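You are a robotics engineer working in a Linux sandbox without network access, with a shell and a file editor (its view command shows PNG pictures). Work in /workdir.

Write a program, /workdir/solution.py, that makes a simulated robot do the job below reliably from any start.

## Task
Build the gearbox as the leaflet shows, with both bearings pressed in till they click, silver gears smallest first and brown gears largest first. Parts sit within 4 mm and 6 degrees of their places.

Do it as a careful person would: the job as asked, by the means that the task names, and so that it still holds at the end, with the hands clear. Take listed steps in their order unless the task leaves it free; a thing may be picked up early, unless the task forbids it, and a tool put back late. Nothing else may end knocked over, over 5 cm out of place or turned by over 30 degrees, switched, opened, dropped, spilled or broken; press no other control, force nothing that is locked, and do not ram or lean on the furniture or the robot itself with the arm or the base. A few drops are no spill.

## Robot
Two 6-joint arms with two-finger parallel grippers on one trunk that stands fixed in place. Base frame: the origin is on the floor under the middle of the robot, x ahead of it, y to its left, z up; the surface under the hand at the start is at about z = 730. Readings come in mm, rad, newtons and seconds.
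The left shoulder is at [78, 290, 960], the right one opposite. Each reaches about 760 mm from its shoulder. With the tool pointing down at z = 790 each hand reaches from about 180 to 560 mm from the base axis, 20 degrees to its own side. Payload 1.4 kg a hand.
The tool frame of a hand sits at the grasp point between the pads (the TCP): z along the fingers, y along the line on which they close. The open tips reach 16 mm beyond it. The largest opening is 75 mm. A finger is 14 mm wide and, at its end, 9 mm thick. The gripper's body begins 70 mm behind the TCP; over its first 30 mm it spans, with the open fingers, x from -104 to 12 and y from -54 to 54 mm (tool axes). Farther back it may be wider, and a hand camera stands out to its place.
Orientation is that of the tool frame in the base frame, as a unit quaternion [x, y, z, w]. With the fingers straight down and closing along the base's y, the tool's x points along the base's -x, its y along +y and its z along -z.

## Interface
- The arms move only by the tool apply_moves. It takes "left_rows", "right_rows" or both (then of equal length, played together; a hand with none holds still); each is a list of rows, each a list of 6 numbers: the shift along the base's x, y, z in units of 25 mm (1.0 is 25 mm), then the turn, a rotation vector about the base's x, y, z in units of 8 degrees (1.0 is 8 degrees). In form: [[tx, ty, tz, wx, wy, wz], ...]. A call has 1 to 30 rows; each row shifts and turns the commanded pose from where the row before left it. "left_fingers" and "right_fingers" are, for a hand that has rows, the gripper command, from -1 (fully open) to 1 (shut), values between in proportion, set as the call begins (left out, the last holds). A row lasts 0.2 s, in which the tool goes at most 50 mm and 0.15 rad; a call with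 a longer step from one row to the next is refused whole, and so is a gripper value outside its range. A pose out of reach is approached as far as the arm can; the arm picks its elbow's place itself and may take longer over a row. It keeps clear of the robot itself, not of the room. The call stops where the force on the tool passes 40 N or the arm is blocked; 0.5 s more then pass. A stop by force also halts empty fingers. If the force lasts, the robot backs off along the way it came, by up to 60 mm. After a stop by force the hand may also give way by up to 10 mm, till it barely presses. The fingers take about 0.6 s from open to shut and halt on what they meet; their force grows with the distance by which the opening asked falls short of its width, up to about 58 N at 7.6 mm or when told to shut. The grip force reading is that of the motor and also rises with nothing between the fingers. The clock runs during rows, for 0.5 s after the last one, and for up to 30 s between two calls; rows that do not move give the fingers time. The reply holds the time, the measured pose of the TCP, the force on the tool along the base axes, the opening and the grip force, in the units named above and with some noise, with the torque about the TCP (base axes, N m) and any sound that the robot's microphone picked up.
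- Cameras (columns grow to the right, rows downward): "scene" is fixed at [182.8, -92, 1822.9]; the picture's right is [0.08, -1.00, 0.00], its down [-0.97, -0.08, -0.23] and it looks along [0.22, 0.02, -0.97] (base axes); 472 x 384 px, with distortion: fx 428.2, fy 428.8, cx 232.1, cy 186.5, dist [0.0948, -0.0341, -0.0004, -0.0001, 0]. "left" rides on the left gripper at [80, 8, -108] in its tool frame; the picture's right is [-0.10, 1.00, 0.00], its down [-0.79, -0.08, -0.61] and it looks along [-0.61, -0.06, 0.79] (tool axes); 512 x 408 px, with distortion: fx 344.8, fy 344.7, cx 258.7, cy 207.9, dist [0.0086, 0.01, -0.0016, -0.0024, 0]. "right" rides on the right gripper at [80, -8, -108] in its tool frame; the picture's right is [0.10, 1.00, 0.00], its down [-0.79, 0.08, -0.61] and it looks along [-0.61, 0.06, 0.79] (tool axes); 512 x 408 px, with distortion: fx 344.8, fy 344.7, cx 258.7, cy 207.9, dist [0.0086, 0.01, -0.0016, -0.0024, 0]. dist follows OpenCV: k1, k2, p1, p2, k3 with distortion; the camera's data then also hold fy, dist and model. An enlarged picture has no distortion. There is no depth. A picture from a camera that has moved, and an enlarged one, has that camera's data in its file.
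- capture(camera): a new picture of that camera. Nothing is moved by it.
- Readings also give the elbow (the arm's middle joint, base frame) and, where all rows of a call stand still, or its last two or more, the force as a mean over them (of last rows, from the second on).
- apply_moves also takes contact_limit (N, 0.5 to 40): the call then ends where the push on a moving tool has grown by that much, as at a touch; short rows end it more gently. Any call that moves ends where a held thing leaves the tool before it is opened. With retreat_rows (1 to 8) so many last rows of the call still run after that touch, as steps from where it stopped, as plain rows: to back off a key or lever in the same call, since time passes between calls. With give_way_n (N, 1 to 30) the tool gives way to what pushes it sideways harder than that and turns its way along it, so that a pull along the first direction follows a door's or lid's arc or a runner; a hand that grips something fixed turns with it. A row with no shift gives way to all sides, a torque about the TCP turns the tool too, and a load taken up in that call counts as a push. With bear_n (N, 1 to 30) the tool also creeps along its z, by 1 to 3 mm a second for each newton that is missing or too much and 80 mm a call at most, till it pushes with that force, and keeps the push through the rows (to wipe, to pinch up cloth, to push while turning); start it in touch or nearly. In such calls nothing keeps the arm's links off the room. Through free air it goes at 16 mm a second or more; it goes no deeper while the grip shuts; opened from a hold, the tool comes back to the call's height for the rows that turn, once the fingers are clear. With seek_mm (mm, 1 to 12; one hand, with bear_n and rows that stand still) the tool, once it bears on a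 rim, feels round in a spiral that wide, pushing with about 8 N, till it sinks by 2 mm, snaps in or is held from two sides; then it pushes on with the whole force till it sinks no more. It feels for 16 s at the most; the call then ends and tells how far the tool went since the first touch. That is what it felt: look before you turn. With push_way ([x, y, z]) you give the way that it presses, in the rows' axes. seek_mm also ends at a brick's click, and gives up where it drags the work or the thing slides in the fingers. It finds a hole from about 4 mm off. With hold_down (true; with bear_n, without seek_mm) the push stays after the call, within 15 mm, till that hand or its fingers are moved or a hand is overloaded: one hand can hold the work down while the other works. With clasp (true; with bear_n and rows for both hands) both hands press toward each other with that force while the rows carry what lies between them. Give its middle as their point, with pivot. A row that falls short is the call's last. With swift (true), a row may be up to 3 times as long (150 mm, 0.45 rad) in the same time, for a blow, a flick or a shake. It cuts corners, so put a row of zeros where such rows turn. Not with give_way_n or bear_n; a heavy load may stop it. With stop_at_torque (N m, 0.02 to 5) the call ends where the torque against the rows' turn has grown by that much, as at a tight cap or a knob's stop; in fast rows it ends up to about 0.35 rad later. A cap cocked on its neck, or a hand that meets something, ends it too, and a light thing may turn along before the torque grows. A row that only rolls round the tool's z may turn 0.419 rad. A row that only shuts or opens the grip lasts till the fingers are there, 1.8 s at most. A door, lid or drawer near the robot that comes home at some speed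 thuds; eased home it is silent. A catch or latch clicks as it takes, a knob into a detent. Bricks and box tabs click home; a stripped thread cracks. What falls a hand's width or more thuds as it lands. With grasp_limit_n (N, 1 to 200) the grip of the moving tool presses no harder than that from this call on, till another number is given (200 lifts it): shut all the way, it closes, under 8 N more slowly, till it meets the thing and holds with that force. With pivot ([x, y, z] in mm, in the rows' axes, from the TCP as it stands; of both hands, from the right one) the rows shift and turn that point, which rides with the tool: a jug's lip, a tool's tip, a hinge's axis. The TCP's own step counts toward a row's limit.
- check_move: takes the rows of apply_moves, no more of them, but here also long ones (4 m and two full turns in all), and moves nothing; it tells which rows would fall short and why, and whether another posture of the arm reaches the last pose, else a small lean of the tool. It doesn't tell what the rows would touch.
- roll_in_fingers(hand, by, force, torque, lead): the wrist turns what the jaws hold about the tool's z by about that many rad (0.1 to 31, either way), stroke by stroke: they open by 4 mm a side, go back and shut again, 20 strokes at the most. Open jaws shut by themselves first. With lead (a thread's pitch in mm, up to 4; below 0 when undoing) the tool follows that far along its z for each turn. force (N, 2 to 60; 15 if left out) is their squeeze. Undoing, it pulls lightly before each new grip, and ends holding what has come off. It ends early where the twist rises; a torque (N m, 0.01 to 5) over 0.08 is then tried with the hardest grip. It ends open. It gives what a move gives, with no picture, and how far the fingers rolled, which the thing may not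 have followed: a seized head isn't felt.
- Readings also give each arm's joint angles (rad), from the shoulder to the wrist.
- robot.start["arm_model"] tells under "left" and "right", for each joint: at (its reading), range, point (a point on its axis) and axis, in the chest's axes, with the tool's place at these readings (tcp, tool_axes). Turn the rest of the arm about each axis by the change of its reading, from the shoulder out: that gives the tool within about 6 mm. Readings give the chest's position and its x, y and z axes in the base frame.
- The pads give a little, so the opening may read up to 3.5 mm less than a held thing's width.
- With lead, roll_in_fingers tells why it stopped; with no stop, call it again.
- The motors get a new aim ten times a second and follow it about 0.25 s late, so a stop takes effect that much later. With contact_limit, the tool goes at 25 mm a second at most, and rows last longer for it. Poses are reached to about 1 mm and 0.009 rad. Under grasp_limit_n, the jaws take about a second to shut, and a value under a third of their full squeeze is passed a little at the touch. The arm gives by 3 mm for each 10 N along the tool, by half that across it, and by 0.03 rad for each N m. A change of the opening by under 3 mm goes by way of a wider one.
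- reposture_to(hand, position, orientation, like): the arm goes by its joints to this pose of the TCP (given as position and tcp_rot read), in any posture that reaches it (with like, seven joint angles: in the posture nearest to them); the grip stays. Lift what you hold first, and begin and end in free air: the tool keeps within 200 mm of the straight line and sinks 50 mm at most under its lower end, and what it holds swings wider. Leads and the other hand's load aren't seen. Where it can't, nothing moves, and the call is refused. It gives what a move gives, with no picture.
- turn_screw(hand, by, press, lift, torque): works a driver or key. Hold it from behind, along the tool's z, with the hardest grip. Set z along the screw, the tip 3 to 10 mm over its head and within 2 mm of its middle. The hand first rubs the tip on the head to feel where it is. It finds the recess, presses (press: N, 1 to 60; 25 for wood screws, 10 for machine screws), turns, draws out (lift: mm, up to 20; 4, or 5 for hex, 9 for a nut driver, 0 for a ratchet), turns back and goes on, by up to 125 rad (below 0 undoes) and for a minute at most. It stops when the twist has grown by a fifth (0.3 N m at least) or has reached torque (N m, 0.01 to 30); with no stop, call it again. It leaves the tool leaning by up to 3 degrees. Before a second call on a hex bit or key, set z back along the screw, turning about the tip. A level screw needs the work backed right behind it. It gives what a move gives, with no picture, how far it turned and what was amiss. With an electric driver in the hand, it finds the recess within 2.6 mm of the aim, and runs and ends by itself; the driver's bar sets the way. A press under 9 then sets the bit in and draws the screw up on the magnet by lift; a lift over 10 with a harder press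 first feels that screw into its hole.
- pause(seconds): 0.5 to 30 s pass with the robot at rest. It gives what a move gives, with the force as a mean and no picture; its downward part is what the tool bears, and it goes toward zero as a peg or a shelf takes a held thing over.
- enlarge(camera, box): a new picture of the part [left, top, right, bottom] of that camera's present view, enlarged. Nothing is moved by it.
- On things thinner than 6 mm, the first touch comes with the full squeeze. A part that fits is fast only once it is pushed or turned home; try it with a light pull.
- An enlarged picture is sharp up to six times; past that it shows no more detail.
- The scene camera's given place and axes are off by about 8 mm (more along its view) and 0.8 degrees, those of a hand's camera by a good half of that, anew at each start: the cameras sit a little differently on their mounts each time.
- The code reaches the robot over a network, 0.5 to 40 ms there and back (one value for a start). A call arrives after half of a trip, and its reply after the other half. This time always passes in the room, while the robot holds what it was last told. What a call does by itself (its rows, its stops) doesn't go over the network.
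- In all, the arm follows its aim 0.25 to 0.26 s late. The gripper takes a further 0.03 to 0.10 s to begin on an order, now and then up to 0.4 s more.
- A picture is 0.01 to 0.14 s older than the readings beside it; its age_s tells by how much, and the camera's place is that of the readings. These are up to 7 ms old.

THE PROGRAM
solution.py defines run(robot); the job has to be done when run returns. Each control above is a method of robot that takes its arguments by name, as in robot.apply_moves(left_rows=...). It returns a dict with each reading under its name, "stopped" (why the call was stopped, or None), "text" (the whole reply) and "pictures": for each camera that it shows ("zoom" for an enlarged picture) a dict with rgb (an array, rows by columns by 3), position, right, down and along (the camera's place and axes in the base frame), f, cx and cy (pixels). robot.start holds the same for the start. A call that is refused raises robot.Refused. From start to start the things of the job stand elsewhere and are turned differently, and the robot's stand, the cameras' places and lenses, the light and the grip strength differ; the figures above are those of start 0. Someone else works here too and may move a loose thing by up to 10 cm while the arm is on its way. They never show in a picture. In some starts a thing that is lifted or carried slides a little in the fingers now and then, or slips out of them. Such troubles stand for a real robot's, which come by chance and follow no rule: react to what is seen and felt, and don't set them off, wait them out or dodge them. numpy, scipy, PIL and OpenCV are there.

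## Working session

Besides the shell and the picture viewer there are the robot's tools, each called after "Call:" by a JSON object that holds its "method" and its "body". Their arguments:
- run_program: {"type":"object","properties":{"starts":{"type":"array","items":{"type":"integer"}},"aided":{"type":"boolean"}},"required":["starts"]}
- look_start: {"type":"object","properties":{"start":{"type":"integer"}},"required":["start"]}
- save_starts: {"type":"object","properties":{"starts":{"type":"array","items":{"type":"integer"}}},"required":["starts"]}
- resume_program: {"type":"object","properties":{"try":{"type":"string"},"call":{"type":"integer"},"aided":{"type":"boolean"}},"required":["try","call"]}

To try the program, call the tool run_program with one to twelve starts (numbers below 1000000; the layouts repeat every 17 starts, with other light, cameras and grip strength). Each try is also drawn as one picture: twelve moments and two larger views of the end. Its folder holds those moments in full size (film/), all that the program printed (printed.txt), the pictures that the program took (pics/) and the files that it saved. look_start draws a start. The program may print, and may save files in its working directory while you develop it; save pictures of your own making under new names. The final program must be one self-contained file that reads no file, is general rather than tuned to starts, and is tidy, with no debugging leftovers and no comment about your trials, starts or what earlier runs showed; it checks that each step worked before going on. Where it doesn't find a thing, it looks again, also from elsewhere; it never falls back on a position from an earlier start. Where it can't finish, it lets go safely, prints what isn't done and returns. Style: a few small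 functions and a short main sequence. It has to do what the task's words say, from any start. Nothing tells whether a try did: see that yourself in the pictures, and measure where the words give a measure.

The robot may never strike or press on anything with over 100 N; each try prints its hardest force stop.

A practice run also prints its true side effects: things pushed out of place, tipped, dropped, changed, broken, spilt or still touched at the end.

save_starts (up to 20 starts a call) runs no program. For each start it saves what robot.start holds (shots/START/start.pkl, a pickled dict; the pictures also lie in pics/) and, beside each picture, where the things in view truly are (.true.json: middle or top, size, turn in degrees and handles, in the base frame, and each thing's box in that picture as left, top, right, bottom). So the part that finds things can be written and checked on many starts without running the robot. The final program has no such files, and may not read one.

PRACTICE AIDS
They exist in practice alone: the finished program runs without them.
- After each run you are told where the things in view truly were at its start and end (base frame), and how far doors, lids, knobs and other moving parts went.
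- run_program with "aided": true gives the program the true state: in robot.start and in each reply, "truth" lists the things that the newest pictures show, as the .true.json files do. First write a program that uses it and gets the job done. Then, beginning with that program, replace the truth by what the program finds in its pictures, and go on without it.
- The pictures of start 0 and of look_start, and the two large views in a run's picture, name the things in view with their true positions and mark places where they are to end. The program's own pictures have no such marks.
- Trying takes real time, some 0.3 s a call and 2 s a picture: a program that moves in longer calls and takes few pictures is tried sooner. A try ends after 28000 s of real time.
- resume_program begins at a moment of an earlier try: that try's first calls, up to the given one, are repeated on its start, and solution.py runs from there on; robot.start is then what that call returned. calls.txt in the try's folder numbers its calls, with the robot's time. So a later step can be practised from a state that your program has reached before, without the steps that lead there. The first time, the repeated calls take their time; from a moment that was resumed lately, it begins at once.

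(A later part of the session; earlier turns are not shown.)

```bash
cd /workdir/src; sed -n 232,300p b_models.py; cd ../dev; cat x_log.py; cat mk.py; cat ed.py; cat lib.py; cat ov.sh tl.sh; cat c21.py; ls; ls /workdir /workdir/tries 2>/dev/null | head -80
```

```text
        return [(slant, offset) for slant in range(-30, 46, 5) for offset in (0, 50, -50)]

    def rests(self, grain):
        return [turn("z", grain + 90)]

    def body(self):
        bar = np.array([(x, y, z) for x in (-9, 9) for y in (-78, 78) for z in (1, 11)], float)
        return [bar] + [np.vstack([circle(14, z, 12, y=y)[:, :3] for z in (0, 12)]) for y, _ in self.HOLES]


class Housing(Thing):
    round, good, shown = False, 0.5, 0.3
    BOSSES = [(side * x, y) for x, y in ((56.4, 0), (34.6, 84), (41.8, -84.1)) for side in (1, -1)]
    WALLS = ((58.16, 98.2, 0.672), (52.27, 91.62, 0.617))
    POCKETS = ((21.6, 18), (-21.6, 24))

    def __init__(self):
        super().__init__("housing", 75.0, 40.0)
        parts = []
        for side in (1, -1):
            parts += [line((74.3 * side, -112, 8), (74.3 * side, 112, 8), 30),
                      line((-72, 114.2 * side, 8), (72, 114.2 * side, 8), 20),
                      circle(7.3, 8, 14, 63, 103.2 * side), circle(7.3, 8, 14, -63, 103.2 * side),
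                      circle(6.9, 77, 20, y=78 * side), circle(2.5, 85.5, 10, y=78 * side)]
        for x, y in self.BOSSES:
            parts += [circle(7.2, 29.3, 14, x, y), circle(3.3, 29.3, 10, x, y)]
        for wall in (self.wall(*shape) for shape in self.WALLS):
            parts.append(wall[norm(wall[:, None, :2] - self.BOSSES, axis=2).min(1) > 10])
        self.edges = np.vstack(parts + [circle(radius, 29.1, 40, y=y) for y, radius in self.POCKETS])

    def seen_from(self, eye):
        """Leaves out the edges that the wall hides from this point of its frame, and adds the flanks of the posts."""
        points = self.edges[:, :3]
        shares = (np.arange(13, 30, 4)[:, None] - points[:, 2]) / (eye[2] - points[:, 2])
        x, y, _ = np.moveaxis(points + shares[..., None] * (eye - points), -1, 0)
        hidden = (points[:, 2] < 20) & (abs(x / (58 - 0.0665 * y)) ** 3 + abs(y / 98) ** 3 < 1).any(0)
        flanks = []
        for foot in np.array([(0, -78, 0), (0, 78, 0)]):
            across = np.cross(unit(eye - foot - 60 * UP), UP)
            flanks += [line(foot + radius * unit(across) + low * UP, foot + radius * unit(across) + high * UP,
                            int(0.6 * (high - low) * norm(across) ** 4))
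                       for radius, low, high in ((7, 30, 76), (-7, 30, 76), (4, 77, 84), (-4, 77, 84))]
        self.outline = [np.vstack([self.edges[~hidden]] + flanks)]

    @staticmethod
    def wall(width, length, power):
        angle = np.linspace(0, 2 * np.pi, 2001)
        y = length * np.sign(np.sin(angle)) * abs(np.sin(angle)) ** power
        x = (width - 0.0665 * y) * np.sign(np.cos(angle)) * abs(np.cos(angle)) ** power
        way = np.r_[0, np.cumsum(np.hypot(np.diff(x), np.diff(y)))]
        even = np.linspace(0, way[-1], 481)
        points = np.c_[np.interp(even, way, x), np.interp(even, way, y), 0 * even + 29.1]
        return np.c_[points[1::3], unit(points[2::3] - points[:-1:3])]

    def rests(self, grain):
        return [pose(rotation=RANDOM.normal(0, (3, 3, 6), (len(grain), 3)))]

    def body(self):
        def prism(ring, top):
            return np.vstack([np.c_[ring[:, :2], 0 * ring[:, 0] + z] for z in (0, top)])
        plate = np.array([(75, 115), (-75, 115), (-75, -115), (75, -115)])
        wall = np.stack([self.wall(*shape)[::5] for shape in self.WALLS], 1)
        posts = ([(x, y, 7.2, 30) for x, y in self.BOSSES] + [(x, y, 7.3, 15) for x in (-63, 63) for y in (-103, 103)]
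                 + [(0, y, radius, 29.5) for y, radius in self.POCKETS] + [(0, -78, 7, 87), (0, 78, 7, 87)])
        return ([prism(plate, 8)] + [prism(np.vstack(piece), 30) for piece in zip(wall, np.roll(wall, 1, 0))]
                + [prism(circle(radius, 0, 12, x, y), top) for x, y, radius, top in posts])


class Fingers(Thing):
# ---- development logging (not part of the final program)
import pickle as _pk, time as _t, os as _os, builtins as _b, traceback as _tb
cv2.setNumThreads(1); np.set_printoptions(precision=1,suppress=True,linewidth=200)
_out=open('log.txt','w'); _os.makedirs('v',exist_ok=True); _S=dict(n=0,t=0,calls=0,bench=None)
def _log(*a): _b.print('%6.1f'%_S['t'],*a,file=_out,flush=True)
def print(*a): _log('PRINT',*a)
def _wrap(owner,name,before=None,after=None):
    f=owner[name] if isinstance(owner,dict) else getattr(owner,name)
    def g(*a,**k):
        if before: before(*a,**k)
        r=f(*a,**k)
        if after: after(r,*a,**k)
        return r
    owner.__setitem__(name,g) if isinstance(owner,dict) else setattr(owner,name,g)
def _look(v,arm,*a,**k):
    _S['n']+=1; v.n=_S['n']
    _pk.dump(dict(jpg=cv2.imencode('.jpg',v.rgb,[1,95])[1],f=v.f,cx=v.lens[0,2],cy=v.lens[1,2],camera=v.camera,tool=arm.tool,w=arm.opening,h=arm.name),open('v/%d.pkl'%v.n,'wb'))
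_wrap(Arm,'look',after=_look)
def _follow(r,v,th,placed,slack):
    _pk.dump((th.name,r[1],placed,r[0],slack,np.packbits(v.shown>0)),open('v/%d.fit'%v.n,'wb'))
    _log('  see#%d'%v.n,th.name,'%.2f'%r[0],'c%.1f'%v.colour_share(th,r[1][None])[0],carry(r[1],th.middle),'d',carry(r[1],th.middle)-carry(placed,th.middle),'tilt %.1f'%tilt_of(r[1]))
_wrap(View,'follow',after=_follow)
def _send(r,arm,rows,**o):
    p=arm.reply; _S['t']=p['time']; rows=np.array(rows,float); extra=[l for l in p['text'].split('\n') if not l.startswith(('time','left','right','chest','stopped','picture')) and ':' in l and 'head pan' not in l or 'seek' in l]
    _log(' ',arm.name[0],'rows',len(rows),rows.sum(0),o or '','->',arm.tool[:3,3],'F',np.array(p[arm.name+'_force']),'w',arm.opening,'s%.2f'%arm.strain(arm.tool),('STOP '+r.split(': ',1)[-1][:32]) if r else '',*extra)
def _noted(r,arm,reply):
    if 'heard' in reply['text']: _log('SOUND',reply['text'].partition('heard:')[2].partition('\n')[0],'clicks',arm.clicks)
_wrap(Arm,'note',after=_noted)
_wrap(Arm,'send',after=_send)
_G=globals()
def _plan(r,bench,part,*a,**k):
    T=part.pose@r[2]; _log(' plan',part.name,'cost %.1f'%r[0],r[1].name,'slant %.0f'%np.degrees(np.arctan2(-r[2][2,0],-r[2][2,2])),'off %.0f'%part.measure(r[2])[1],'pitch %.0f'%(180-tilt_of(T)),'head %.0f'%heading(-T[:3,0]),'skew %.0f'%np.degrees(r[2][2,1]),'play',r[3],'at',part.place)
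_wrap(_G,'plan_pick',after=_plan)
_wrap(_G,'steer',after=lambda r,*a,**k:_log(' steer off %.2f'%r))
_wrap(_G,'inspect',after=lambda r,b,p:_log(' MISFIT',p.name,r<1,p.place-carry(b.seat(p),p.middle),'%.1f'%tilt_of(p.pose)))
def _gauge(r,b,arm,*a):
    if arm.held and r:
        T=arm.tool@arm.grip; S=arm.held.turned_like(b.seat(arm.held),T); _log('   err',(carry(T,arm.held.guides)-carry(S,arm.held.guides)).ravel(),'tilt %.1f'%tilt_of(T))
_wrap(Bench,'sight_housing',after=_gauge)
_wrap(_G,'check_hold',after=lambda r,arm,*a:_log(' hold',arm.held.name,carry(arm.grip,(0,0,arm.held.grip_height)),'slant %.1f side %.1f'%(arm.held.measure(inv(arm.grip))[0],np.degrees(arm.grip[1,2])),'w',arm.opening))
for _n in('pick','place','press','set_down','drag','inspect','deliver','make_fast'):
    if _n in _G: _wrap(_G,_n,before=lambda *a,_n=_n,**k:_log('==',_n,*[x.name for x in a if hasattr(x,'name')],'calls',_S['calls']))
_wrap(Bench,'survey',before=lambda *a,**k:_log('== survey'),after=lambda r,b,*a,**k:_log(' map','; '.join(f"{p.name} {None if p.pose is None else np.round(p.place).astype(int)} {p.score:.2f}" for p in b.parts if not p.fitted)))
_wrap(Bench,'__init__',after=lambda r,b,*a:_S.update(bench=b))
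class _Counter:
    def __init__(s,r): s._r=r
    def __getattr__(s,n):
        f=getattr(s._r,n)
        if not callable(f) or isinstance(f,type): return f
        def g(*a,**k): _S['calls']+=1; r=f(*a,**k); _S['rt']=r.get('time',_S.get('rt')); return r
        return g
def _save(bench,*a,**k):
    th=lambda p:{k:v for k,v in p.__dict__.items() if k in('pose','score','last_place','placed','fitted','tried','detour','in_the_way','steps')}
    ar=lambda a:{k:(v.name if k=='held' and v else v) for k,v in a.__dict__.items() if k not in('robot','reply')}
    _os.makedirs('st',exist_ok=True)
    _pk.dump(dict(parts=[th(p) for p in bench.parts],housing=bench.housing.pose,arms=[ar(a) for a in bench.arms],busy=bench.busy.name,clutter=cv2.imencode('.png',(bench.clutter*255).astype(np.uint8))[1]),open('st/%d_%.1f.pkl'%(_S['calls'],_S['rt']),'wb'))
for _n in('pick','deliver','make_fast'): _wrap(_G,_n,before=_save)
_binit=Bench.__init__
def _resume(b,robot):
    if robot.start['time']<1: return _binit(b,robot)
    import glob
    f=sorted(glob.glob('/workdir/runs/*_start%s*/st/*_%.1f.pkl'%(_os.getcwd().split('start')[-1].split('_')[0].split('/')[0] if 'start' in _os.getcwd() else '',robot.start['time'])))[-1]; D=_pk.load(open(f,'rb')); _log('RESUME',f); _S['resumed']=1
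    b.housing,b.parts=Housing(),leaflet_parts(); b.housing.pose=D['housing']; b.arms=[]; b.clutter=cv2.imdecode(D['clutter'],0).astype(np.float32)/255
    for p,d in zip(b.parts,D['parts']): p.__dict__.update(d)
    for d in D['arms']:
        a=Arm.__new__(Arm); a.__dict__.update(d); a.robot=robot; a.clicks=d.get('clicks',OLD_CLICKS*(a.name=='left')); a.held={p.name:p for p in b.parts}.get(a.held); b.arms.append(a)
    r=robot.pause(seconds=.5); _S['calls']+=int(f.split('/')[-1].split('_')[0])
    for a in b.arms: a.note(r)
    b.busy=[a for a in b.arms if a.name==D['busy']][0]; _S['bench']=b; _fh,_sv=b.find_housing,b.survey
    b.find_housing=lambda arm:None; b.survey=lambda w,*a:None if w is b.parts else _sv(w,*a)
Bench.__init__=_resume
_work=work_on
def work_on(bench,part):
    _work(bench,part)
    if part.name==STOP_AFTER and part.fitted: raise GiveUp('dev stop')
STOP_AFTER=None; OLD_CLICKS=0
_si=shut_in
def shut_in(b,p): return p.in_the_way if _S.get('resumed') else _si(b,p)
_run=run
def run(robot):
    t=_t.time()
    try: _run(_Counter(robot))
    except Exception: _log(_tb.format_exc()); _b.print('CRASH')
    b=_S['bench']; _b.print('fitted',sum(p.fitted for p in b.parts),'loose',b.loose()); _log('END real %.0f'%(_t.time()-t),'cpu %.0f'%_t.process_time(),'calls',_S['calls'],'fitted',sum(p.fitted for p in b.parts),'clicks',sum(a.clicks for a in b.arms),'housing',b.housing.pose[:3,3]); cv2.imwrite('clutter.png',(b.clutter*255).astype(np.uint8))
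import glob,sys
src=''.join(open(f).read() for f in sorted(glob.glob('/workdir/src/[a-y]_*.py')))
for f in sys.argv[1:]: src+='\n\n'+open(f).read()
open('/workdir/solution.py','w').write(src.rstrip('\n')+'\n'); compile(src,'s','exec'); print(src.count('\n'),'lines')
def sub(f,a,b,n=1):
    p=[g for g in __import__('glob').glob('/workdir/src/'+f+'_*.py')][0] if len(f)==1 else f
    s=open(p).read(); assert a in s,(f,a); open(p,'w').write(s.replace(a,b) if n==0 else s.replace(a,b,n))
def func(f,name,new):
    """replace a whole function/method"""
    import re
    p=[g for g in __import__('glob').glob('/workdir/src/'+f+'_*.py')][0]; s=open(p).read()
    m=re.search(r'^( *)def '+name+r'\(',s,re.M); ind=m[1]
    e=re.search(r'\n+(?= {0,%d}\S)'%len(ind),s[m.end():]); end=m.end()+e.start() if e else len(s.rstrip('\n'))
    if new.strip(): s=s[:m.start()]+new.strip('\n')+s[end:]
    else: s=s[:m.start()].rstrip('\n')+s[end:]
    open(p,'w').write(s)
import glob, json, pickle, sys, time
src=''.join(open(f).read() for f in sorted(glob.glob('/workdir/src/[a-y]_*.py')))
exec(compile(src,'/workdir/dev/all.py','exec')); open('/workdir/dev/all.py','w').write(src)
from tile import tile
np.set_printoptions(precision=2,suppress=True,linewidth=200)
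cv2.setNumThreads(1)
def camT(p):
    T=np.eye(4); T[:3,:3]=Rotation.from_matrix(np.c_[p['right'],p['down'],p['along']]).as_matrix(); T[:3,3]=p['position']; return T
def loadpic(f):
    p=json.load(open(f[:-4]+'.json')); p['rgb']=cv2.imread(f)[:,:,::-1].copy(); return p
def draw(view,thing,T,s=1,col=(0,255,0),im=None):
    if im is None: im=cv2.resize(view.rgb[:,:,::-1],None,fx=s,fy=s,interpolation=cv2.INTER_CUBIC)
    if thing is None: return im
    T=thing.facing(T,view.eye); c=view.cosines(thing,T[None]); E=np.vstack([e[thing.visible(g,c)[0]>0] for g,e in enumerate(thing.outline)])
    for u in (view.pixels(carry(T,E[:,:3]))+.5)*s-.5:
        if np.abs(u).max()<1e4: cv2.circle(im,(int(u[0]*16),int(u[1]*16)),12,col,-1,cv2.LINE_AA,4)
    return im
def short(n): return n.replace('red-sealed ','').replace('gear shaft','shaft').replace('shaft bridge','bridge')
def unpack(e,w=None):
    v=View(dict(rgb=cv2.imdecode(e['jpg'],1),f=e['f'],cx=e['cx'],cy=e['cy']),e['camera']); v.hide([carry(e['tool'],l) for l in hand_lumps(e['w'])[:6]]); return v
def shade(v,im):
    s=im.shape[1]/v.shown.shape[1]; c=cv2.findContours((v.shown>0).astype(np.uint8),cv2.RETR_LIST,cv2.CHAIN_APPROX_SIMPLE)[0]
    return cv2.drawContours(im,[(k*s).astype(int) for k in c],-1,(255,128,0),1)
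def truth(layout):
    T={}
    for f in glob.glob(f'/workdir/shots/{layout%17}/pics/*.true.json'):
        d=json.load(open(f)); d=d if isinstance(d,list) else d.get('things',d)
        for t in d: T[short(t['name'])]=t
    return T
#!/bin/bash
# ov.sh RUN: troubles and end of each log
for d in /workdir/runs/$1*; do echo "## $(basename $d)"; grep -E "PRINT|END|Error|== (set_down|survey|drag)|MISFIT.*False" $d/log.txt | sed -e 's/  */ /g' -e 's/PRINT //' -e 's/Trying again: //' | cut -c1-150 | head -${2:-14}; done
#!/bin/bash
# tl.sh RUN from to [all]: the log between two times
f=$(ls -d /workdir/runs/$1* | tail -1)/log.txt
awk -v a=$2 -v b=$3 -v all=$4 '$1>=a && $1<=b && (all || !(/ rows /&&!/\{/&&!/STOP/))' $f | sed -e "s/{'contact_limit': \([0-9]*\)}/L\1/" -e "s/'push_way': \[0, 0, -1\]//" -e 's/\[0. 0. 0. 0. 0. 0.\]//' -e "s/the [a-z]* tool went since the first touch/went/" -e "s/{'[a-z]*_fingers': \(-*[0-9]*\.*[0-9]\{0,2\}\)[0-9]*}/fingers \1/" -e 's/  */ /g' -e 's/\[ /[/g' -e 's/the force on the tool changed by/force/' | cut -c1-200
from lib import *
# dry run of the regrasp sequence from a logged state
class R:
    def __init__(s,l): s.start=pickle.load(open(f'/workdir/shots/{l}/start.pkl','rb'))
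def state(run,calls):
    f=glob.glob(f'/workdir/runs/{run}/st/{calls}_*.pkl')[0]; D=pickle.load(open(f,'rb')); b=Bench(R(0))
    b.housing.pose=D['housing']; b.clutter=cv2.imdecode(D['clutter'],0).astype(np.float32)/255
    for p,d in zip(b.parts,D['parts']): p.__dict__.update(d)
    for a,d in zip(b.arms,D['arms']): a.__dict__.update(d); a.held=None
    return b
if __name__=='__main__':
  for arg in sys.argv[1:]:
    run,calls=arg.split(':'); b=state(run,calls); p=b.next_part(); print(run,p.name)
    for k in range(5):
        t=time.time(); c,arm,hold,play=plan_pick(b,p); T=p.pose@hold; t=time.time()-t
        on=seat_effort(b,arm,Relief(b,p),p,hold[None])[0][0]
        print('  at',p.place.round(),'tilt %.0f cost %.0f'%(tilt_of(p.pose),c),arm.name,'slant %.0f pitch %.0f head %.0f strain %.2f onward %.0f (%.1fs)'%(p.measure(hold)[0],180-tilt_of(T),heading(-T[:3,0]),arm.strain(T),on,t))
        if on<p.detour+8: break
        p.detour=min(2*p.detour,60); arm.held,arm.grip=p,inv(hold); t=time.time()
        plans=[plan_spot(b,arm,p,l) for l in p.lays()]; c,g=min(plans,key=lambda x:x[0]); print('   spot',[round(x[0]) for x in plans],'strain %.2f (%.1fs)'%(arm.strain(g),time.time()-t))
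        cv2.fillConvexPoly(b.clutter, footprint(np.vstack(arm.held_lumps(g))), 0); p.pose=g@arm.grip; arm.held=None
G.pkl
K.pkl
P.pkl
P2.pkl
R260.pkl
V.pkl
__pycache__
all.py
ba.py
base.py
best9.pkl
c1.py
c10.py
c11.py
c12.py
c13.py
c14.py
c15.py
c16.py
c17.py
c18.py
c19.py
c2.py
c20.py
c21.py
c22.py
c3.py
c4.py
c5.py
c6.py
c7.py
c8.py
c9.py
ed.py
edge.py
g1.py
g2.py
g3.py
g4.py
g5.py
geo.py
hmodel.py
hmodel2.py
kin.py
lg.sh
lib.py
lv.py
m0.png
m1.png
m2.png
mk.py
mont.py
ov.sh
q.py
t.png
t1.png
t1.py
t2.png
t2.py
t3.py
t4.py
t5.py
t6.py
t7.py
t8.py
tile.py
tl.sh
truths.py
v1.py
v2.py
v3.py
v3r.py
v3v.py
v4.py
v5.py
v6.py
x_finger.py
x_log.py
x_probe.py
x_stair.py
x_steer.py
x_survey.py
/workdir:
dev
pics
runs
shots
solution.py
src
src_024
start0
```

```bash
cd /workdir/dev; ./ov.sh 029 30; grep -n -A14 "== set_down" /workdir/runs/029_start22/log.txt | sed -e 's/  */ /g' | cut -c1-220 | head -90
```

```text
## 029_start19
 63.0 == survey
 191.6 the large silver gear is not where it should be.
 199.2 == survey
 253.1 the large silver gear is not where it should be.
 261.2 == survey
 415.0 == set_down right calls 231
1233.2 The gearbox is built.
1242.2 END real 942 cpu 172 calls 716 fitted 11 clicks 2 housing [319.4 93.6 730. ]
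## 029_start22
 62.1 == survey
 393.1 the fingers did not get down round the silver shaft.
 430.4 the fingers did not get down round the silver shaft.
 467.5 == set_down right calls 282
 530.6 == set_down right calls 312
 564.2 the silver shaft is not where it should be.
 564.2 == survey
 613.6 == set_down right calls 361
 678.5 == set_down right calls 387
1217.9 == set_down right calls 727
1301.5 The gearbox is built.
1309.3 END real 1103 cpu 201 calls 776 fitted 11 clicks 2 housing [338.2 -70.6 730. ]
## 029_start31
 64.7 == survey
 197.7 == set_down left calls 119
 276.5 == set_down right calls 159
 555.8 == set_down right calls 304
 620.0 == set_down right calls 332
 816.1 the large brown gear is not where it should be.
 816.1 == survey
1126.5 Stopped, as the large brown gear was not found. Not built in: large brown gear, small silver gear, medium brown gear, medium silver gear, small
1132.6 END real 724 cpu 144 calls 592 fitted 4 clicks 2 housing [326.1 -66. 730. ]
## 029_start33
 60.8 == survey
 306.9 == set_down right calls 193
 972.4 The gearbox is built.
 979.7 END real 727 cpu 138 calls 607 fitted 11 clicks 2 housing [ 341.5 -116.4 730. ]
276: 467.5 == set_down right calls 282
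277- 479.7 r rows 24 [-160.5 -314.1 -2.8 -7.1 -8. 2.1] -> [ 309.1 -265.8 865.3] F [ 1.8 0.9 -0.6] w 15.2 s0.08 
278- 485.7 r rows 22 [ 32.7 2.3 -93.3 -0.1 -0.5 0.4] {'contact_limit': 14} -> [ 338.3 -262.9 770.7] F [-1.8 -0.7 0.9] w 15.2 s0.36 
279- 487.8 r rows 9 [ 3.3 -0.5 -38.8 0.1 -0.7 -0.1] {'contact_limit': 8} -> [ 338.5 -264. 748.8] F [-1.3 -0.3 9.8] w 15.2 s0.35 STOP the force on the tool changed by
280- 489.5 r rows 3 [0. 0. 0. 0. 0. 0.] {'right_fingers': 0.18933333333333335} -> [ 339.7 -259. 748.7] F [-1.7 1.4 5.4] w 30.2 s0.32 
281- 493.7 r rows 18 [ 0. 0. 111.9 -0. -0. 0. ] -> [ 339. -262. 857.] F [-0.2 1.2 -2.3] w 30.4 s0.00 
282- 494.4 r rows 1 [-1.1 -0.1 3.4 -0. 0. -0. ] -> [ 339.5 -262. 860.1] F [ 0.1 -0.1 -1.8] w 30.4 s0.00 
283- 494.4 == pick silver shaft calls 290
284- 494.4 plan silver shaft cost 42.3 right slant 65 off 0 pitch 30 head 0 skew 0 play 14 at [ 334.8 -263.2 740. ]
285- 499.0 r rows 6 [-10.1 -4.9 -1.5 -3.9 24.7 7.1] -> [ 328.8 -269.6 859.9] F [-2.4 -0.7 1. ] w 30.4 s0.00 
286- 499.0 see#111 silver shaft 0.63 c1.0 [ 331.9 -264.7 736.4] d [-2.9 -1.4 -3.5] tilt 94.0
287- 499.0 plan silver shaft cost 34.0 right slant 65 off 0 pitch 29 head 1 skew 0 play 14 at [ 331.9 -264.7 736.4]
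288- 507.3 r rows 8 [18.3 4.2 -0.4 -0.9 29.1 -6.7] -> [ 350.9 -265.9 857.9] F [-2.7 0. 0.4] w 30.4 s0.44 
289- 509.4 r rows 3 [0. 0. 0. 0. 0. 0.] {'right_fingers': 0.18933333333333335} -> [ 347.6 -264.8 858.7] F [-3.3 0. 0.3] w 30.4 s0.46 
290- 514.0 r rows 20 [ -2.1 0.2 -75.6 -0.7 0.8 -0.7] {'contact_limit': 14} -> [ 340.8 -263.7 786.1] F [-2.1 -0.5 0.7] w 30.4 s0.00 
--
307: 530.6 == set_down right calls 312
308- 542.7 r rows 25 [128.7 11.6 27.7 25.8 -96.2 19.1] -> [ 451.5 -258.2 891. ] F [0.3 0.1 1.4] w 15.2 s0.07 
309- 549.0 r rows 24 [ 51.8 36.7 -85.3 0.8 -1.8 1.4] {'contact_limit': 14} -> [ 502.1 -221.6 805.1] F [-2.5 -1.2 0.8] w 15.2 s0.00 
310- 551.7 r rows 9 [ 2.8 0.4 -39. 0.1 0.1 -1.1] {'contact_limit': 8} -> [ 516.9 -219.1 784.6] F [-3. -1.9 8.6] w 15.2 s0.00 STOP the force on the tool changed by
311- 553.5 r rows 3 [0. 0. 0. 0. 0. 0.] {'right_fingers': 0.18933333333333335} -> [ 517. -219.5 785. ] F [-1.8 -0.3 4.5] w 30.1 s0.00 
312- 557.6 r rows 18 [ 0. 0. 113. 0. 0. 0.] -> [ 517.2 -218. 895.3] F [-0.6 0.1 -1.9] w 30.1 s0.00 
313- 558.4 r rows 1 [-2. -1.3 3.2 -0. 0. -0. ] -> [ 515.8 -219.4 900.5] F [ 2.6 -0.1 -2. ] w 30.1 s0.00 
314- 558.4 == pick silver shaft calls 320
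315- 558.4 plan silver shaft cost 2.1 right slant 20 off 0 pitch 24 head 37 skew 0 play 14 at [ 527. -212.3 773.3]
316- 564.2 r rows 17 [ 3.1 4. -25.6 -22.5 62.8 -20.8] -> [ 522.3 -216.3 873.7] F [-4.1 -0.3 -1.1] w 30.1 s0.38 
317- 564.2 see#119 silver shaft 0.38 c1.0 [ 510.3 -224.6 738.3] d [-16.7 -12.3 -35. ] tilt 14.6
318- 564.2 PRINT Trying again: the silver shaft is not where it should be.
319- 564.2 == survey
320- 567.9 r rows 2 [-12.3 31.2 50.2 0.3 -5. 4.5] -> [ 508.6 -182.7 920.7] F [-1.8 -1.4 -1.1] w 30.1 s0.30 
321- 567.9 see#121 silver shaft 0.25 c1.0 [568. -34.7 787.7] d [-4.6 -1.7 7.1] tilt 64.5
--
352: 613.6 == set_down right calls 361
353- 623.9 r rows 11 [-89.2 -39.3 -1.2 0.7 -0.8 43.8] -> [ 398.6 -277.8 866.4] F [ 2.6 1.2 -0.3] w 15.3 s0.00 
354- 630.6 r rows 21 [ 3. -6.3 -93.4 -0.1 -0.7 0.8] {'contact_limit': 14} -> [ 401. -286.4 770. ] F [-2.3 -0.5 0.4] w 15.3 s0.00 
355- 632.7 r rows 9 [ 0.6 2.2 -36.9 -0.1 0.4 -0.3] {'contact_limit': 8} -> [ 402.6 -286.6 749.3] F [-1.3 0.2 0.5] w 15.3 s0.00 STOP the force on the tool changed by
356- 634.8 r rows 3 [0. 0. 0. 0. 0. 0.] {'right_fingers': 0.18933333333333335} -> [ 402.6 -285.7 749. ] F [ 1.1 -0.4 1. ] w 30.4 s0.00 
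357- 638.9 r rows 18 [ 0. 0. 109.6 -0. 0. 0. ] -> [ 402.4 -284.3 854.6] F [ 0.5 -0.8 -1.8] w 30.4 s0.00 
358- 639.6 r rows 1 [ 0. 0.3 4. 0. 0. -0. ] -> [ 403.3 -284.4 858.5] F [ 0.4 -1.7 -1.4] w 30.4 s0.00 
359- 639.6 == pick silver shaft calls 369
360- 639.6 plan silver shaft cost 30.7 right slant 60 off 0 pitch 34 head -99 skew 0 play 14 at [ 403.1 -281.1 739.2]
361- 647.8 r rows 19 [ -7. 0.8 0.8 4.9 -4.6 -77.9] -> [ 402.7 -281.7 863.7] F [-3.2 0. -0.3] w 30.4 s0.00 
362- 647.8 see#137 silver shaft 0.63 c1.0 [ 403.4 -278. 737.5] d [ 0.3 3. -1.7] tilt 93.5
363- 647.8 plan silver shaft cost 39.1 right slant 65 off 0 pitch 29 head -103 skew 0 play 14 at [ 403.4 -278. 737.5]
364- 659.8 r rows 25 [ 2. -46.5 -3. 29.2 26. -99.8] -> [ 400.9 -330.4 858.5] F [ 0.9 0.5 -0.3] w 30.4 s0.00 
365- 662.6 r rows 3 [0. 0. 0. 0. 0. 0.] {'right_fingers': 0.18933333333333335} -> [ 398.9 -329.4 858.4] F [ 3. 0. -0.6] w 30.4 s0.00 
366- 667.7 r rows 22 [ 3.4 37.9 -74.5 0.4 0.5 0.2] {'contact_limit': 14} -> [ 402.4 -292. 785.7] F [-0.8 0.6 1.1] w 30.4 s0.00 
--
379: 678.5 == set_down right calls 387
380- 690.7 r rows 30 [ 49.9 -95.9 30.3 -72.5 -84.8 53.4] -> [ 447. -387.2 890.7] F [ 2. -1.4 -1.5] w 15.3 s0.00 
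381- 692.2 r rows 5 [ 5.8 -2.1 0.2 -11. -6.1 2.8] -> [ 454.9 -389.9 892. ] F [ 0.4 -0.7 1. ] w 15.3 s0.17 
382- 698.5 r rows 24 [ 62.4 0.4 -87. -0.3 -2. 0.7] {'contact_limit': 14} -> [ 516.4 -391.5 806.3] F [-1.2 -0.3 0.8] w 15.3 s0.00 
383- 701.0 r rows 9 [ 1.7 0.3 -38.7 0.9 -0.6 -0.3] {'contact_limit': 8} -> [ 524.1 -393.6 784.4] F [ 1.1 0.5 -2. ] w 15.3 s0.00 STOP the force on the tool changed by
384- 702.4 r rows 3 [0. 0. 0. 0. 0. 0.] {'right_fingers': 0.18933333333333335} -> [ 524.1 -393.4 784.4] F [ 0. -0.7 -2.5] w 30.0 s0.00 
385- 706.5 r rows 18 [ 0. 0. 112.1 0. -0. -0. ] -> [ 522.4 -392.7 894.2] F [-0.2 0.3 -0.8] w 30.0 s0.00 
386- 707.2 r rows 1 [-1.1 -0. 1.5 0. -0. 0. ] -> [ 522.7 -393.7 894.4] F [ 0.6 0.3 -2.1] w 30.0 s0.00 
387- 707.2 == pick silver shaft calls 396
388- 707.2 plan silver shaft cost 2.3 right slant 15 off 0 pitch 17 head 5 skew 0 play 14 at [ 536.7 -393.3 771.3]
389- 713.1 r rows 16 [ 4.9 0.5 -22.1 7.6 63.9 -10.4] -> [ 530.6 -393.4 873.4] F [-4.2 1.3 0.3] w 30.0 s0.41 
390- 713.1 see#143 silver shaft 0.76 c1.0 [ 540.5 -393.9 766.3] d [ 3.8 -0.6 -5. ] tilt 0.7
391- 713.1 plan silver shaft cost 1.4 right slant 20 off 0 pitch 20 head -3 skew 0 play 14 at [ 540.5 -393.9 766.3]
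392- 718.0 r rows 3 [ -0.4 -0.1 -13.2 -3.5 -13.9 7.3] -> [ 520. -390.6 856.1] F [ 4.2 -1.2 0. ] w 30.0 s0.00 
393- 720.1 r rows 3 [0. 0. 0. 0. 0. 0.] {'right_fingers': 0.18933333333333335} -> [ 524.4 -391.1 856.6] F [ 4.2 -0.8 -0.5] w 30.0 s0.00 
--
805:1217.9 == set_down right calls 727
806-1230.7 r rows 22 [ 83.5 -93.2 0.3 -4.2 -4.3 -102.6] -> [ 335.7 -358.6 861.4] F [-2.8 0.7 -1.7] w 17.1 s0.00 
807-1238.0 r rows 21 [ 28.2 -6.8 -87.3 0.3 0.1 -0.7] {'contact_limit': 14} -> [ 360.8 -368.2 775.8] F [-1.3 0.3 0.5] w 17.1 s0.00 
808-1240.3 r rows 10 [ 3.3 2.7 -41.6 0.2 -0.4 0.1] {'contact_limit': 8} -> [ 365.9 -364.5 747.7] F [ 1.6 -0.8 3.3] w 17.1 s0.00 STOP the force on the tool changed by
809-1243.0 r rows 3 [0. 0. 0. 0. 0. 0.] {'right_fingers': 0.1466666666666666} -> [ 362.7 -362.9 748.1] F [ 3.1 -1. -1.5] w 32.1 s0.00 
810-1247.1 r rows 18 [ 0. 0. 111.4 -0. -0. -0. ] -> [ 366.4 -365.2 858.3] F [-1.2 -0.1 -1.3] w 32.1 s0.00 
811-1247.8 r rows 1 [-0.4 0.1 1.2 -0. 0. -0. ] -> [ 366.2 -363.5 859.6] F [ 1.4 -0.7 -2. ] w 32.1 s0.00 
812-1247.8 == pick bridge calls 735
813-1247.8 plan bridge cost 13.4 right slant 15 off 3 pitch 15 head -10 skew 0 play 14 at [ 420. -373.5 735. ]
814-1251.4 r rows 6 [ 42.9 -10.1 4.9 5.1 26. -1.7] -> [ 413.8 -376.2 863.3] F [-2.7 1. 0.6] w 32.1 s0.00 
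815-1251.4 see#270 bridge 0.87 c0.9 [ 421.7 -375.9 732.3] d [ 1.6 -2.4 -2.7] tilt 1.5
816-1251.4 plan bridge cost 7.7 right slant 15 off 3 pitch 15 head -10 skew 0 play 14 at [ 421.7 -375.8 732.3]
817-1255.0 r rows 3 [ -6.8 2.7 -4.9 -2.6 -14.3 1.4] -> [ 396.5 -371.9 857.9] F [ 2.3 -1.5 0.3] w 32.1 s0.00 
818-1257.1 r rows 3 [0. 0. 0. 0. 0. 0.] {'right_fingers': 0.1466666666666666} -> [ 398.6 -372.1 858.8] F [ 1.8 -1.3 -1. ] w 32.1 s0.00 
819-1262.6 r rows 21 [ 21.9 -3.5 -80.4 -0.4 -1.3 0.9] {'contact_limit': 14} -> [ 420.1 -375.1 777.1] F [-1.2 1. 0.4] w 32.1 s0.00 
```

```bash
cd /workdir/dev; ./tl.sh 029_start31 770 830 all | cut -c1-230; grep -n -B3 -A3 "left the tool" /workdir/runs/024_start10/log.txt | sed -e 's/  */ /g' | cut -c1-200; tail -30 /workdir/runs/029_start31/printed.txt | cut -c1-200; ls /workdir/runs/029_start31 /workdir/runs/029_start31/st
```

```text
 777.8 r rows 26 [-126.2 -345.2 139.7 -24.5 22.1 -128.8] -> [208.8 -418.3 1010.7] F [2. -0.4 0.9] w 28.2 s0.97 
 782.1 l rows 18 [296.2 -317.8 -144.8 -0.7 -4.2 -67.8] -> [496.7 122.2 856.9] F [-4.5 1.7 -0.3] w 25.7 s0.51 
 782.1 see#148 large brown gear 0.84 c1.0 [497.2 122.8 738. ] d [-6.2 5.3 2.4] tilt 0.2
 782.1 plan large brown gear cost 9.0 left slant 10 off 2 pitch 10 head -18 skew 0 play 14 at [497.2 122.8 738. ]
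 787.3 l rows 1 [-12.1 4.7 3.1 -1.8 -4.7 3.9] -> [476.8 129.2 856.7] F [3.1 -0.7 0.2] w 25.7 s0.00 
 790.4 l rows 3 fingers -0.79 -> [488.5 124.9 860.4] F [-4.6 1.6 -0.9] w 67.5 s0.00 
 795.9 l rows 20 [7.9 -1.8 -75.8 0. 0.4 0.5] L14 -> [493.9 125.9 783.1] F [-1. 0.5 0.9] w 67.5 s0.00 
 795.9 see#150 large brown gear 0.68 c1.0 [498.2 121.9 737.3] d [1. -0.9 -0.7] tilt 0.3
 798.6 l rows 6 [3.5 -5.2 -14.4 -0.4 -0.5 0.2] L14 -> [499.8 119.4 767.7] F [-2.8 1.8 0.6] w 67.5 s0.00 
 798.6 see#151 large brown gear 0.66 c1.0 [499.9 122.5 737.4] d [1.6 0.6 0.1] tilt 0.3
 798.6 steer off 1.83
 800.9 l rows 4 [-0.1 1.8 -15. 0. -0. -0. ] L14 -> [496.3 122.1 753. ] F [0.8 -0.9 1.7] w 67.5 s0.00 
 800.9 see#152 large brown gear 0.64 c1.0 [498.1 124.4 738.4] d [-1.8 2. 1. ] tilt 0.2
 802.8 l rows 5 fingers 1 -> [496.1 122. 752.9] F [-1.4 -0.9 2.4] w 52.0 s0.00 
 807.0 l rows 18 [0. 0. 110. 0. 0. -0.] -> [497.6 121.7 855.3] F [-0.4 -0.2 -2.9] w 52.0 s0.09 
 807.7 l rows 1 [-1. 0.3 7.6 0. 0. -0. ] -> [497.8 121.3 862.6] F [-0.3 -0.3 -3. ] w 52.0 s0.15 
 807.7 == deliver left large brown gear calls 438
 807.7 see#153 large brown gear 0.60 c1.0 [496.8 124.2 848. ] d [-0.4 0.2 0.2] tilt 0.7
 807.7 hold large brown gear [1.2 0.1 16.2] slant 9.9 side 0.0 w 52.0
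 807.7 == place left large brown gear calls 439
 816.1 l rows 3 fingers -0.79 -> [384.4 -39.3 868.6] F [3.9 -3.1 0.2] w 66.8 s0.11 
 816.1 PRINT Trying again: the large brown gear is not where it should be.
 816.1 == survey
 821.7 l rows 18 [-4.2 95.9 65.1 5.9 -2. 80.7] -> [382.9 51.7 934.1] F [1.4 -1.5 0.9] w 66.8 s0.00 
 828.5 l rows 20 [-179.8 387.7 66.5 0.9 4.6 82.9] -> [200.3 442.2 1003.8] F [-0.6 0.3 -1. ] w 66.8 s0.54 
303- 512.3 r rows 10 [ -0.2 0.6 -42.8 0. -0. 0. ] {'contact_limit': 14} -> [ 520.9 -311.9 787.7] F [-1. -0.3 -0.2] w 34.5 s0.00 
304- 512.3 see#109 brown shaft 0.79 c1.0 [ 520.2 -311.8 771.4] d [-0.9 1.7 -0.3] tilt 0.9
305- 514.3 r rows 5 [0. 0. 0. 0. 0. 0.] {'right_fingers': 1} -> [ 521.4 -311.7 787.1] F [1.1 0.4 6.3] w 19.5 s0.00 
306: 517.2 r rows 17 [ 0. 0. 108.3 0. 0. 0. ] -> [ 524.1 -311.6 875.7] F [1.1 0.5 1.1] w 0.1 s0.00 STOP the held thing left the tool; th
307- 517.2 PRINT Trying again: the right arm was stopped on its way.
308- 520.0 r rows 3 [0. 0. 0. 0. 0. 0.] {'right_fingers': 0.08799999999999997} -> [ 523. -311.7 875.5] F [-4.4 -0.1 -0.7] w 34.0 s0.00 
309- 520.0 == survey
--
380- 622.5 l rows 4 [ -0.5 -1.1 -15.4 0. 0. 0. ] {'contact_limit': 14} -> [507.1 12.9 750.9] F [-3.5 2.4 0.6] w 66.8 s0.02 
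381- 622.5 see#132 large brown gear 0.57 c1.0 [509.6 11.5 735.6] d [-0.6 1. -0.8] tilt 0.6
382- 624.4 l rows 5 [0. 0. 0. 0. 0. 0.] {'left_fingers': 1} -> [507.8 12.9 750.4] F [-4.5 4.1 1. ] w 52.1 s0.02 
383: 627.0 l rows 18 [ 0. 0. 113.2 0. 0. 0. ] -> [509.3 11.2 826.6] F [ 0.3 -0.7 1.1] w 0.0 s0.27 STOP the held thing left the tool; th
384- 627.0 PRINT Trying again: the left arm was stopped on its way.
385- 630.1 l rows 3 [0. 0. 0. 0. 0. 0.] {'left_fingers': -0.792} -> [511.6 9.7 825.4] F [-5.1 2.8 -0.3] w 67.7 s0.29 
386- 631.8 l rows 6 [ 0. 0. 33.8 -0. 0. 0. ] -> [513.1 9.3 852.9] F [-0.4 -0.1 -1.5] w 67.7 s0.48 
--
702-1129.1 r rows 4 [ -0.7 -0.7 -16.4 -0. -0. 0. ] {'contact_limit': 14} -> [ 489.4 -127.5 756.4] F [0.2 0.4 1.7] w 60.3 s0.20 
703-1129.1 see#225 medium brown gear 0.61 c1.0 [ 490.3 -126.6 740.1] d [-0.8 0.2 0.4] tilt 0.3
704-1131.0 r rows 5 [0. 0. 0. 0. 0. 0.] {'right_fingers': 1} -> [ 489.5 -125.9 754.5] F [-5.8 -2.4 1.7] w 45.5 s0.22 
705:1134.0 r rows 17 [ 0. 0. 108.6 -0. -0. 0. ] -> [ 489.8 -125.3 841.5] F [1.9 1.9 1.3] w 0.0 s0.57 STOP the held thing left the tool; th
706-1134.0 PRINT Trying again: the right arm was stopped on its way.
707-1137.0 r rows 3 [0. 0. 0. 0. 0. 0.] {'right_fingers': -0.6213333333333333} -> [ 491. -125.7 838.3] F [-0.8 -1.7 -1. ] w 61.1 s0.54 
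708-1138.4 r rows 3 [ 0. 0. 20.2 -0. 0. 0. ] -> [ 494.4 -124.2 860.8] F [2.1 1. 0.8] w 61.1 s0.70 
fitted 4 loose False
/workdir/runs/029_start31:
calls.txt
clutter.png
film
film.png
log.txt
pics
printed.txt
solution.py
st
v

/workdir/runs/029_start31/st:
118_198.7.pkl
127_222.9.pkl
158_277.5.pkl
167_299.3.pkl
189_334.1.pkl
206_374.3.pkl
223_399.2.pkl
241_434.8.pkl
264_485.6.pkl
279_506.1.pkl
303_556.8.pkl
312_584.7.pkl
331_621.1.pkl
342_650.4.pkl
363_684.8.pkl
384_715.9.pkl
386_715.9.pkl
403_747.4.pkl
418_769.9.pkl
420_769.9.pkl
438_808.7.pkl
97_147.1.pkl
```

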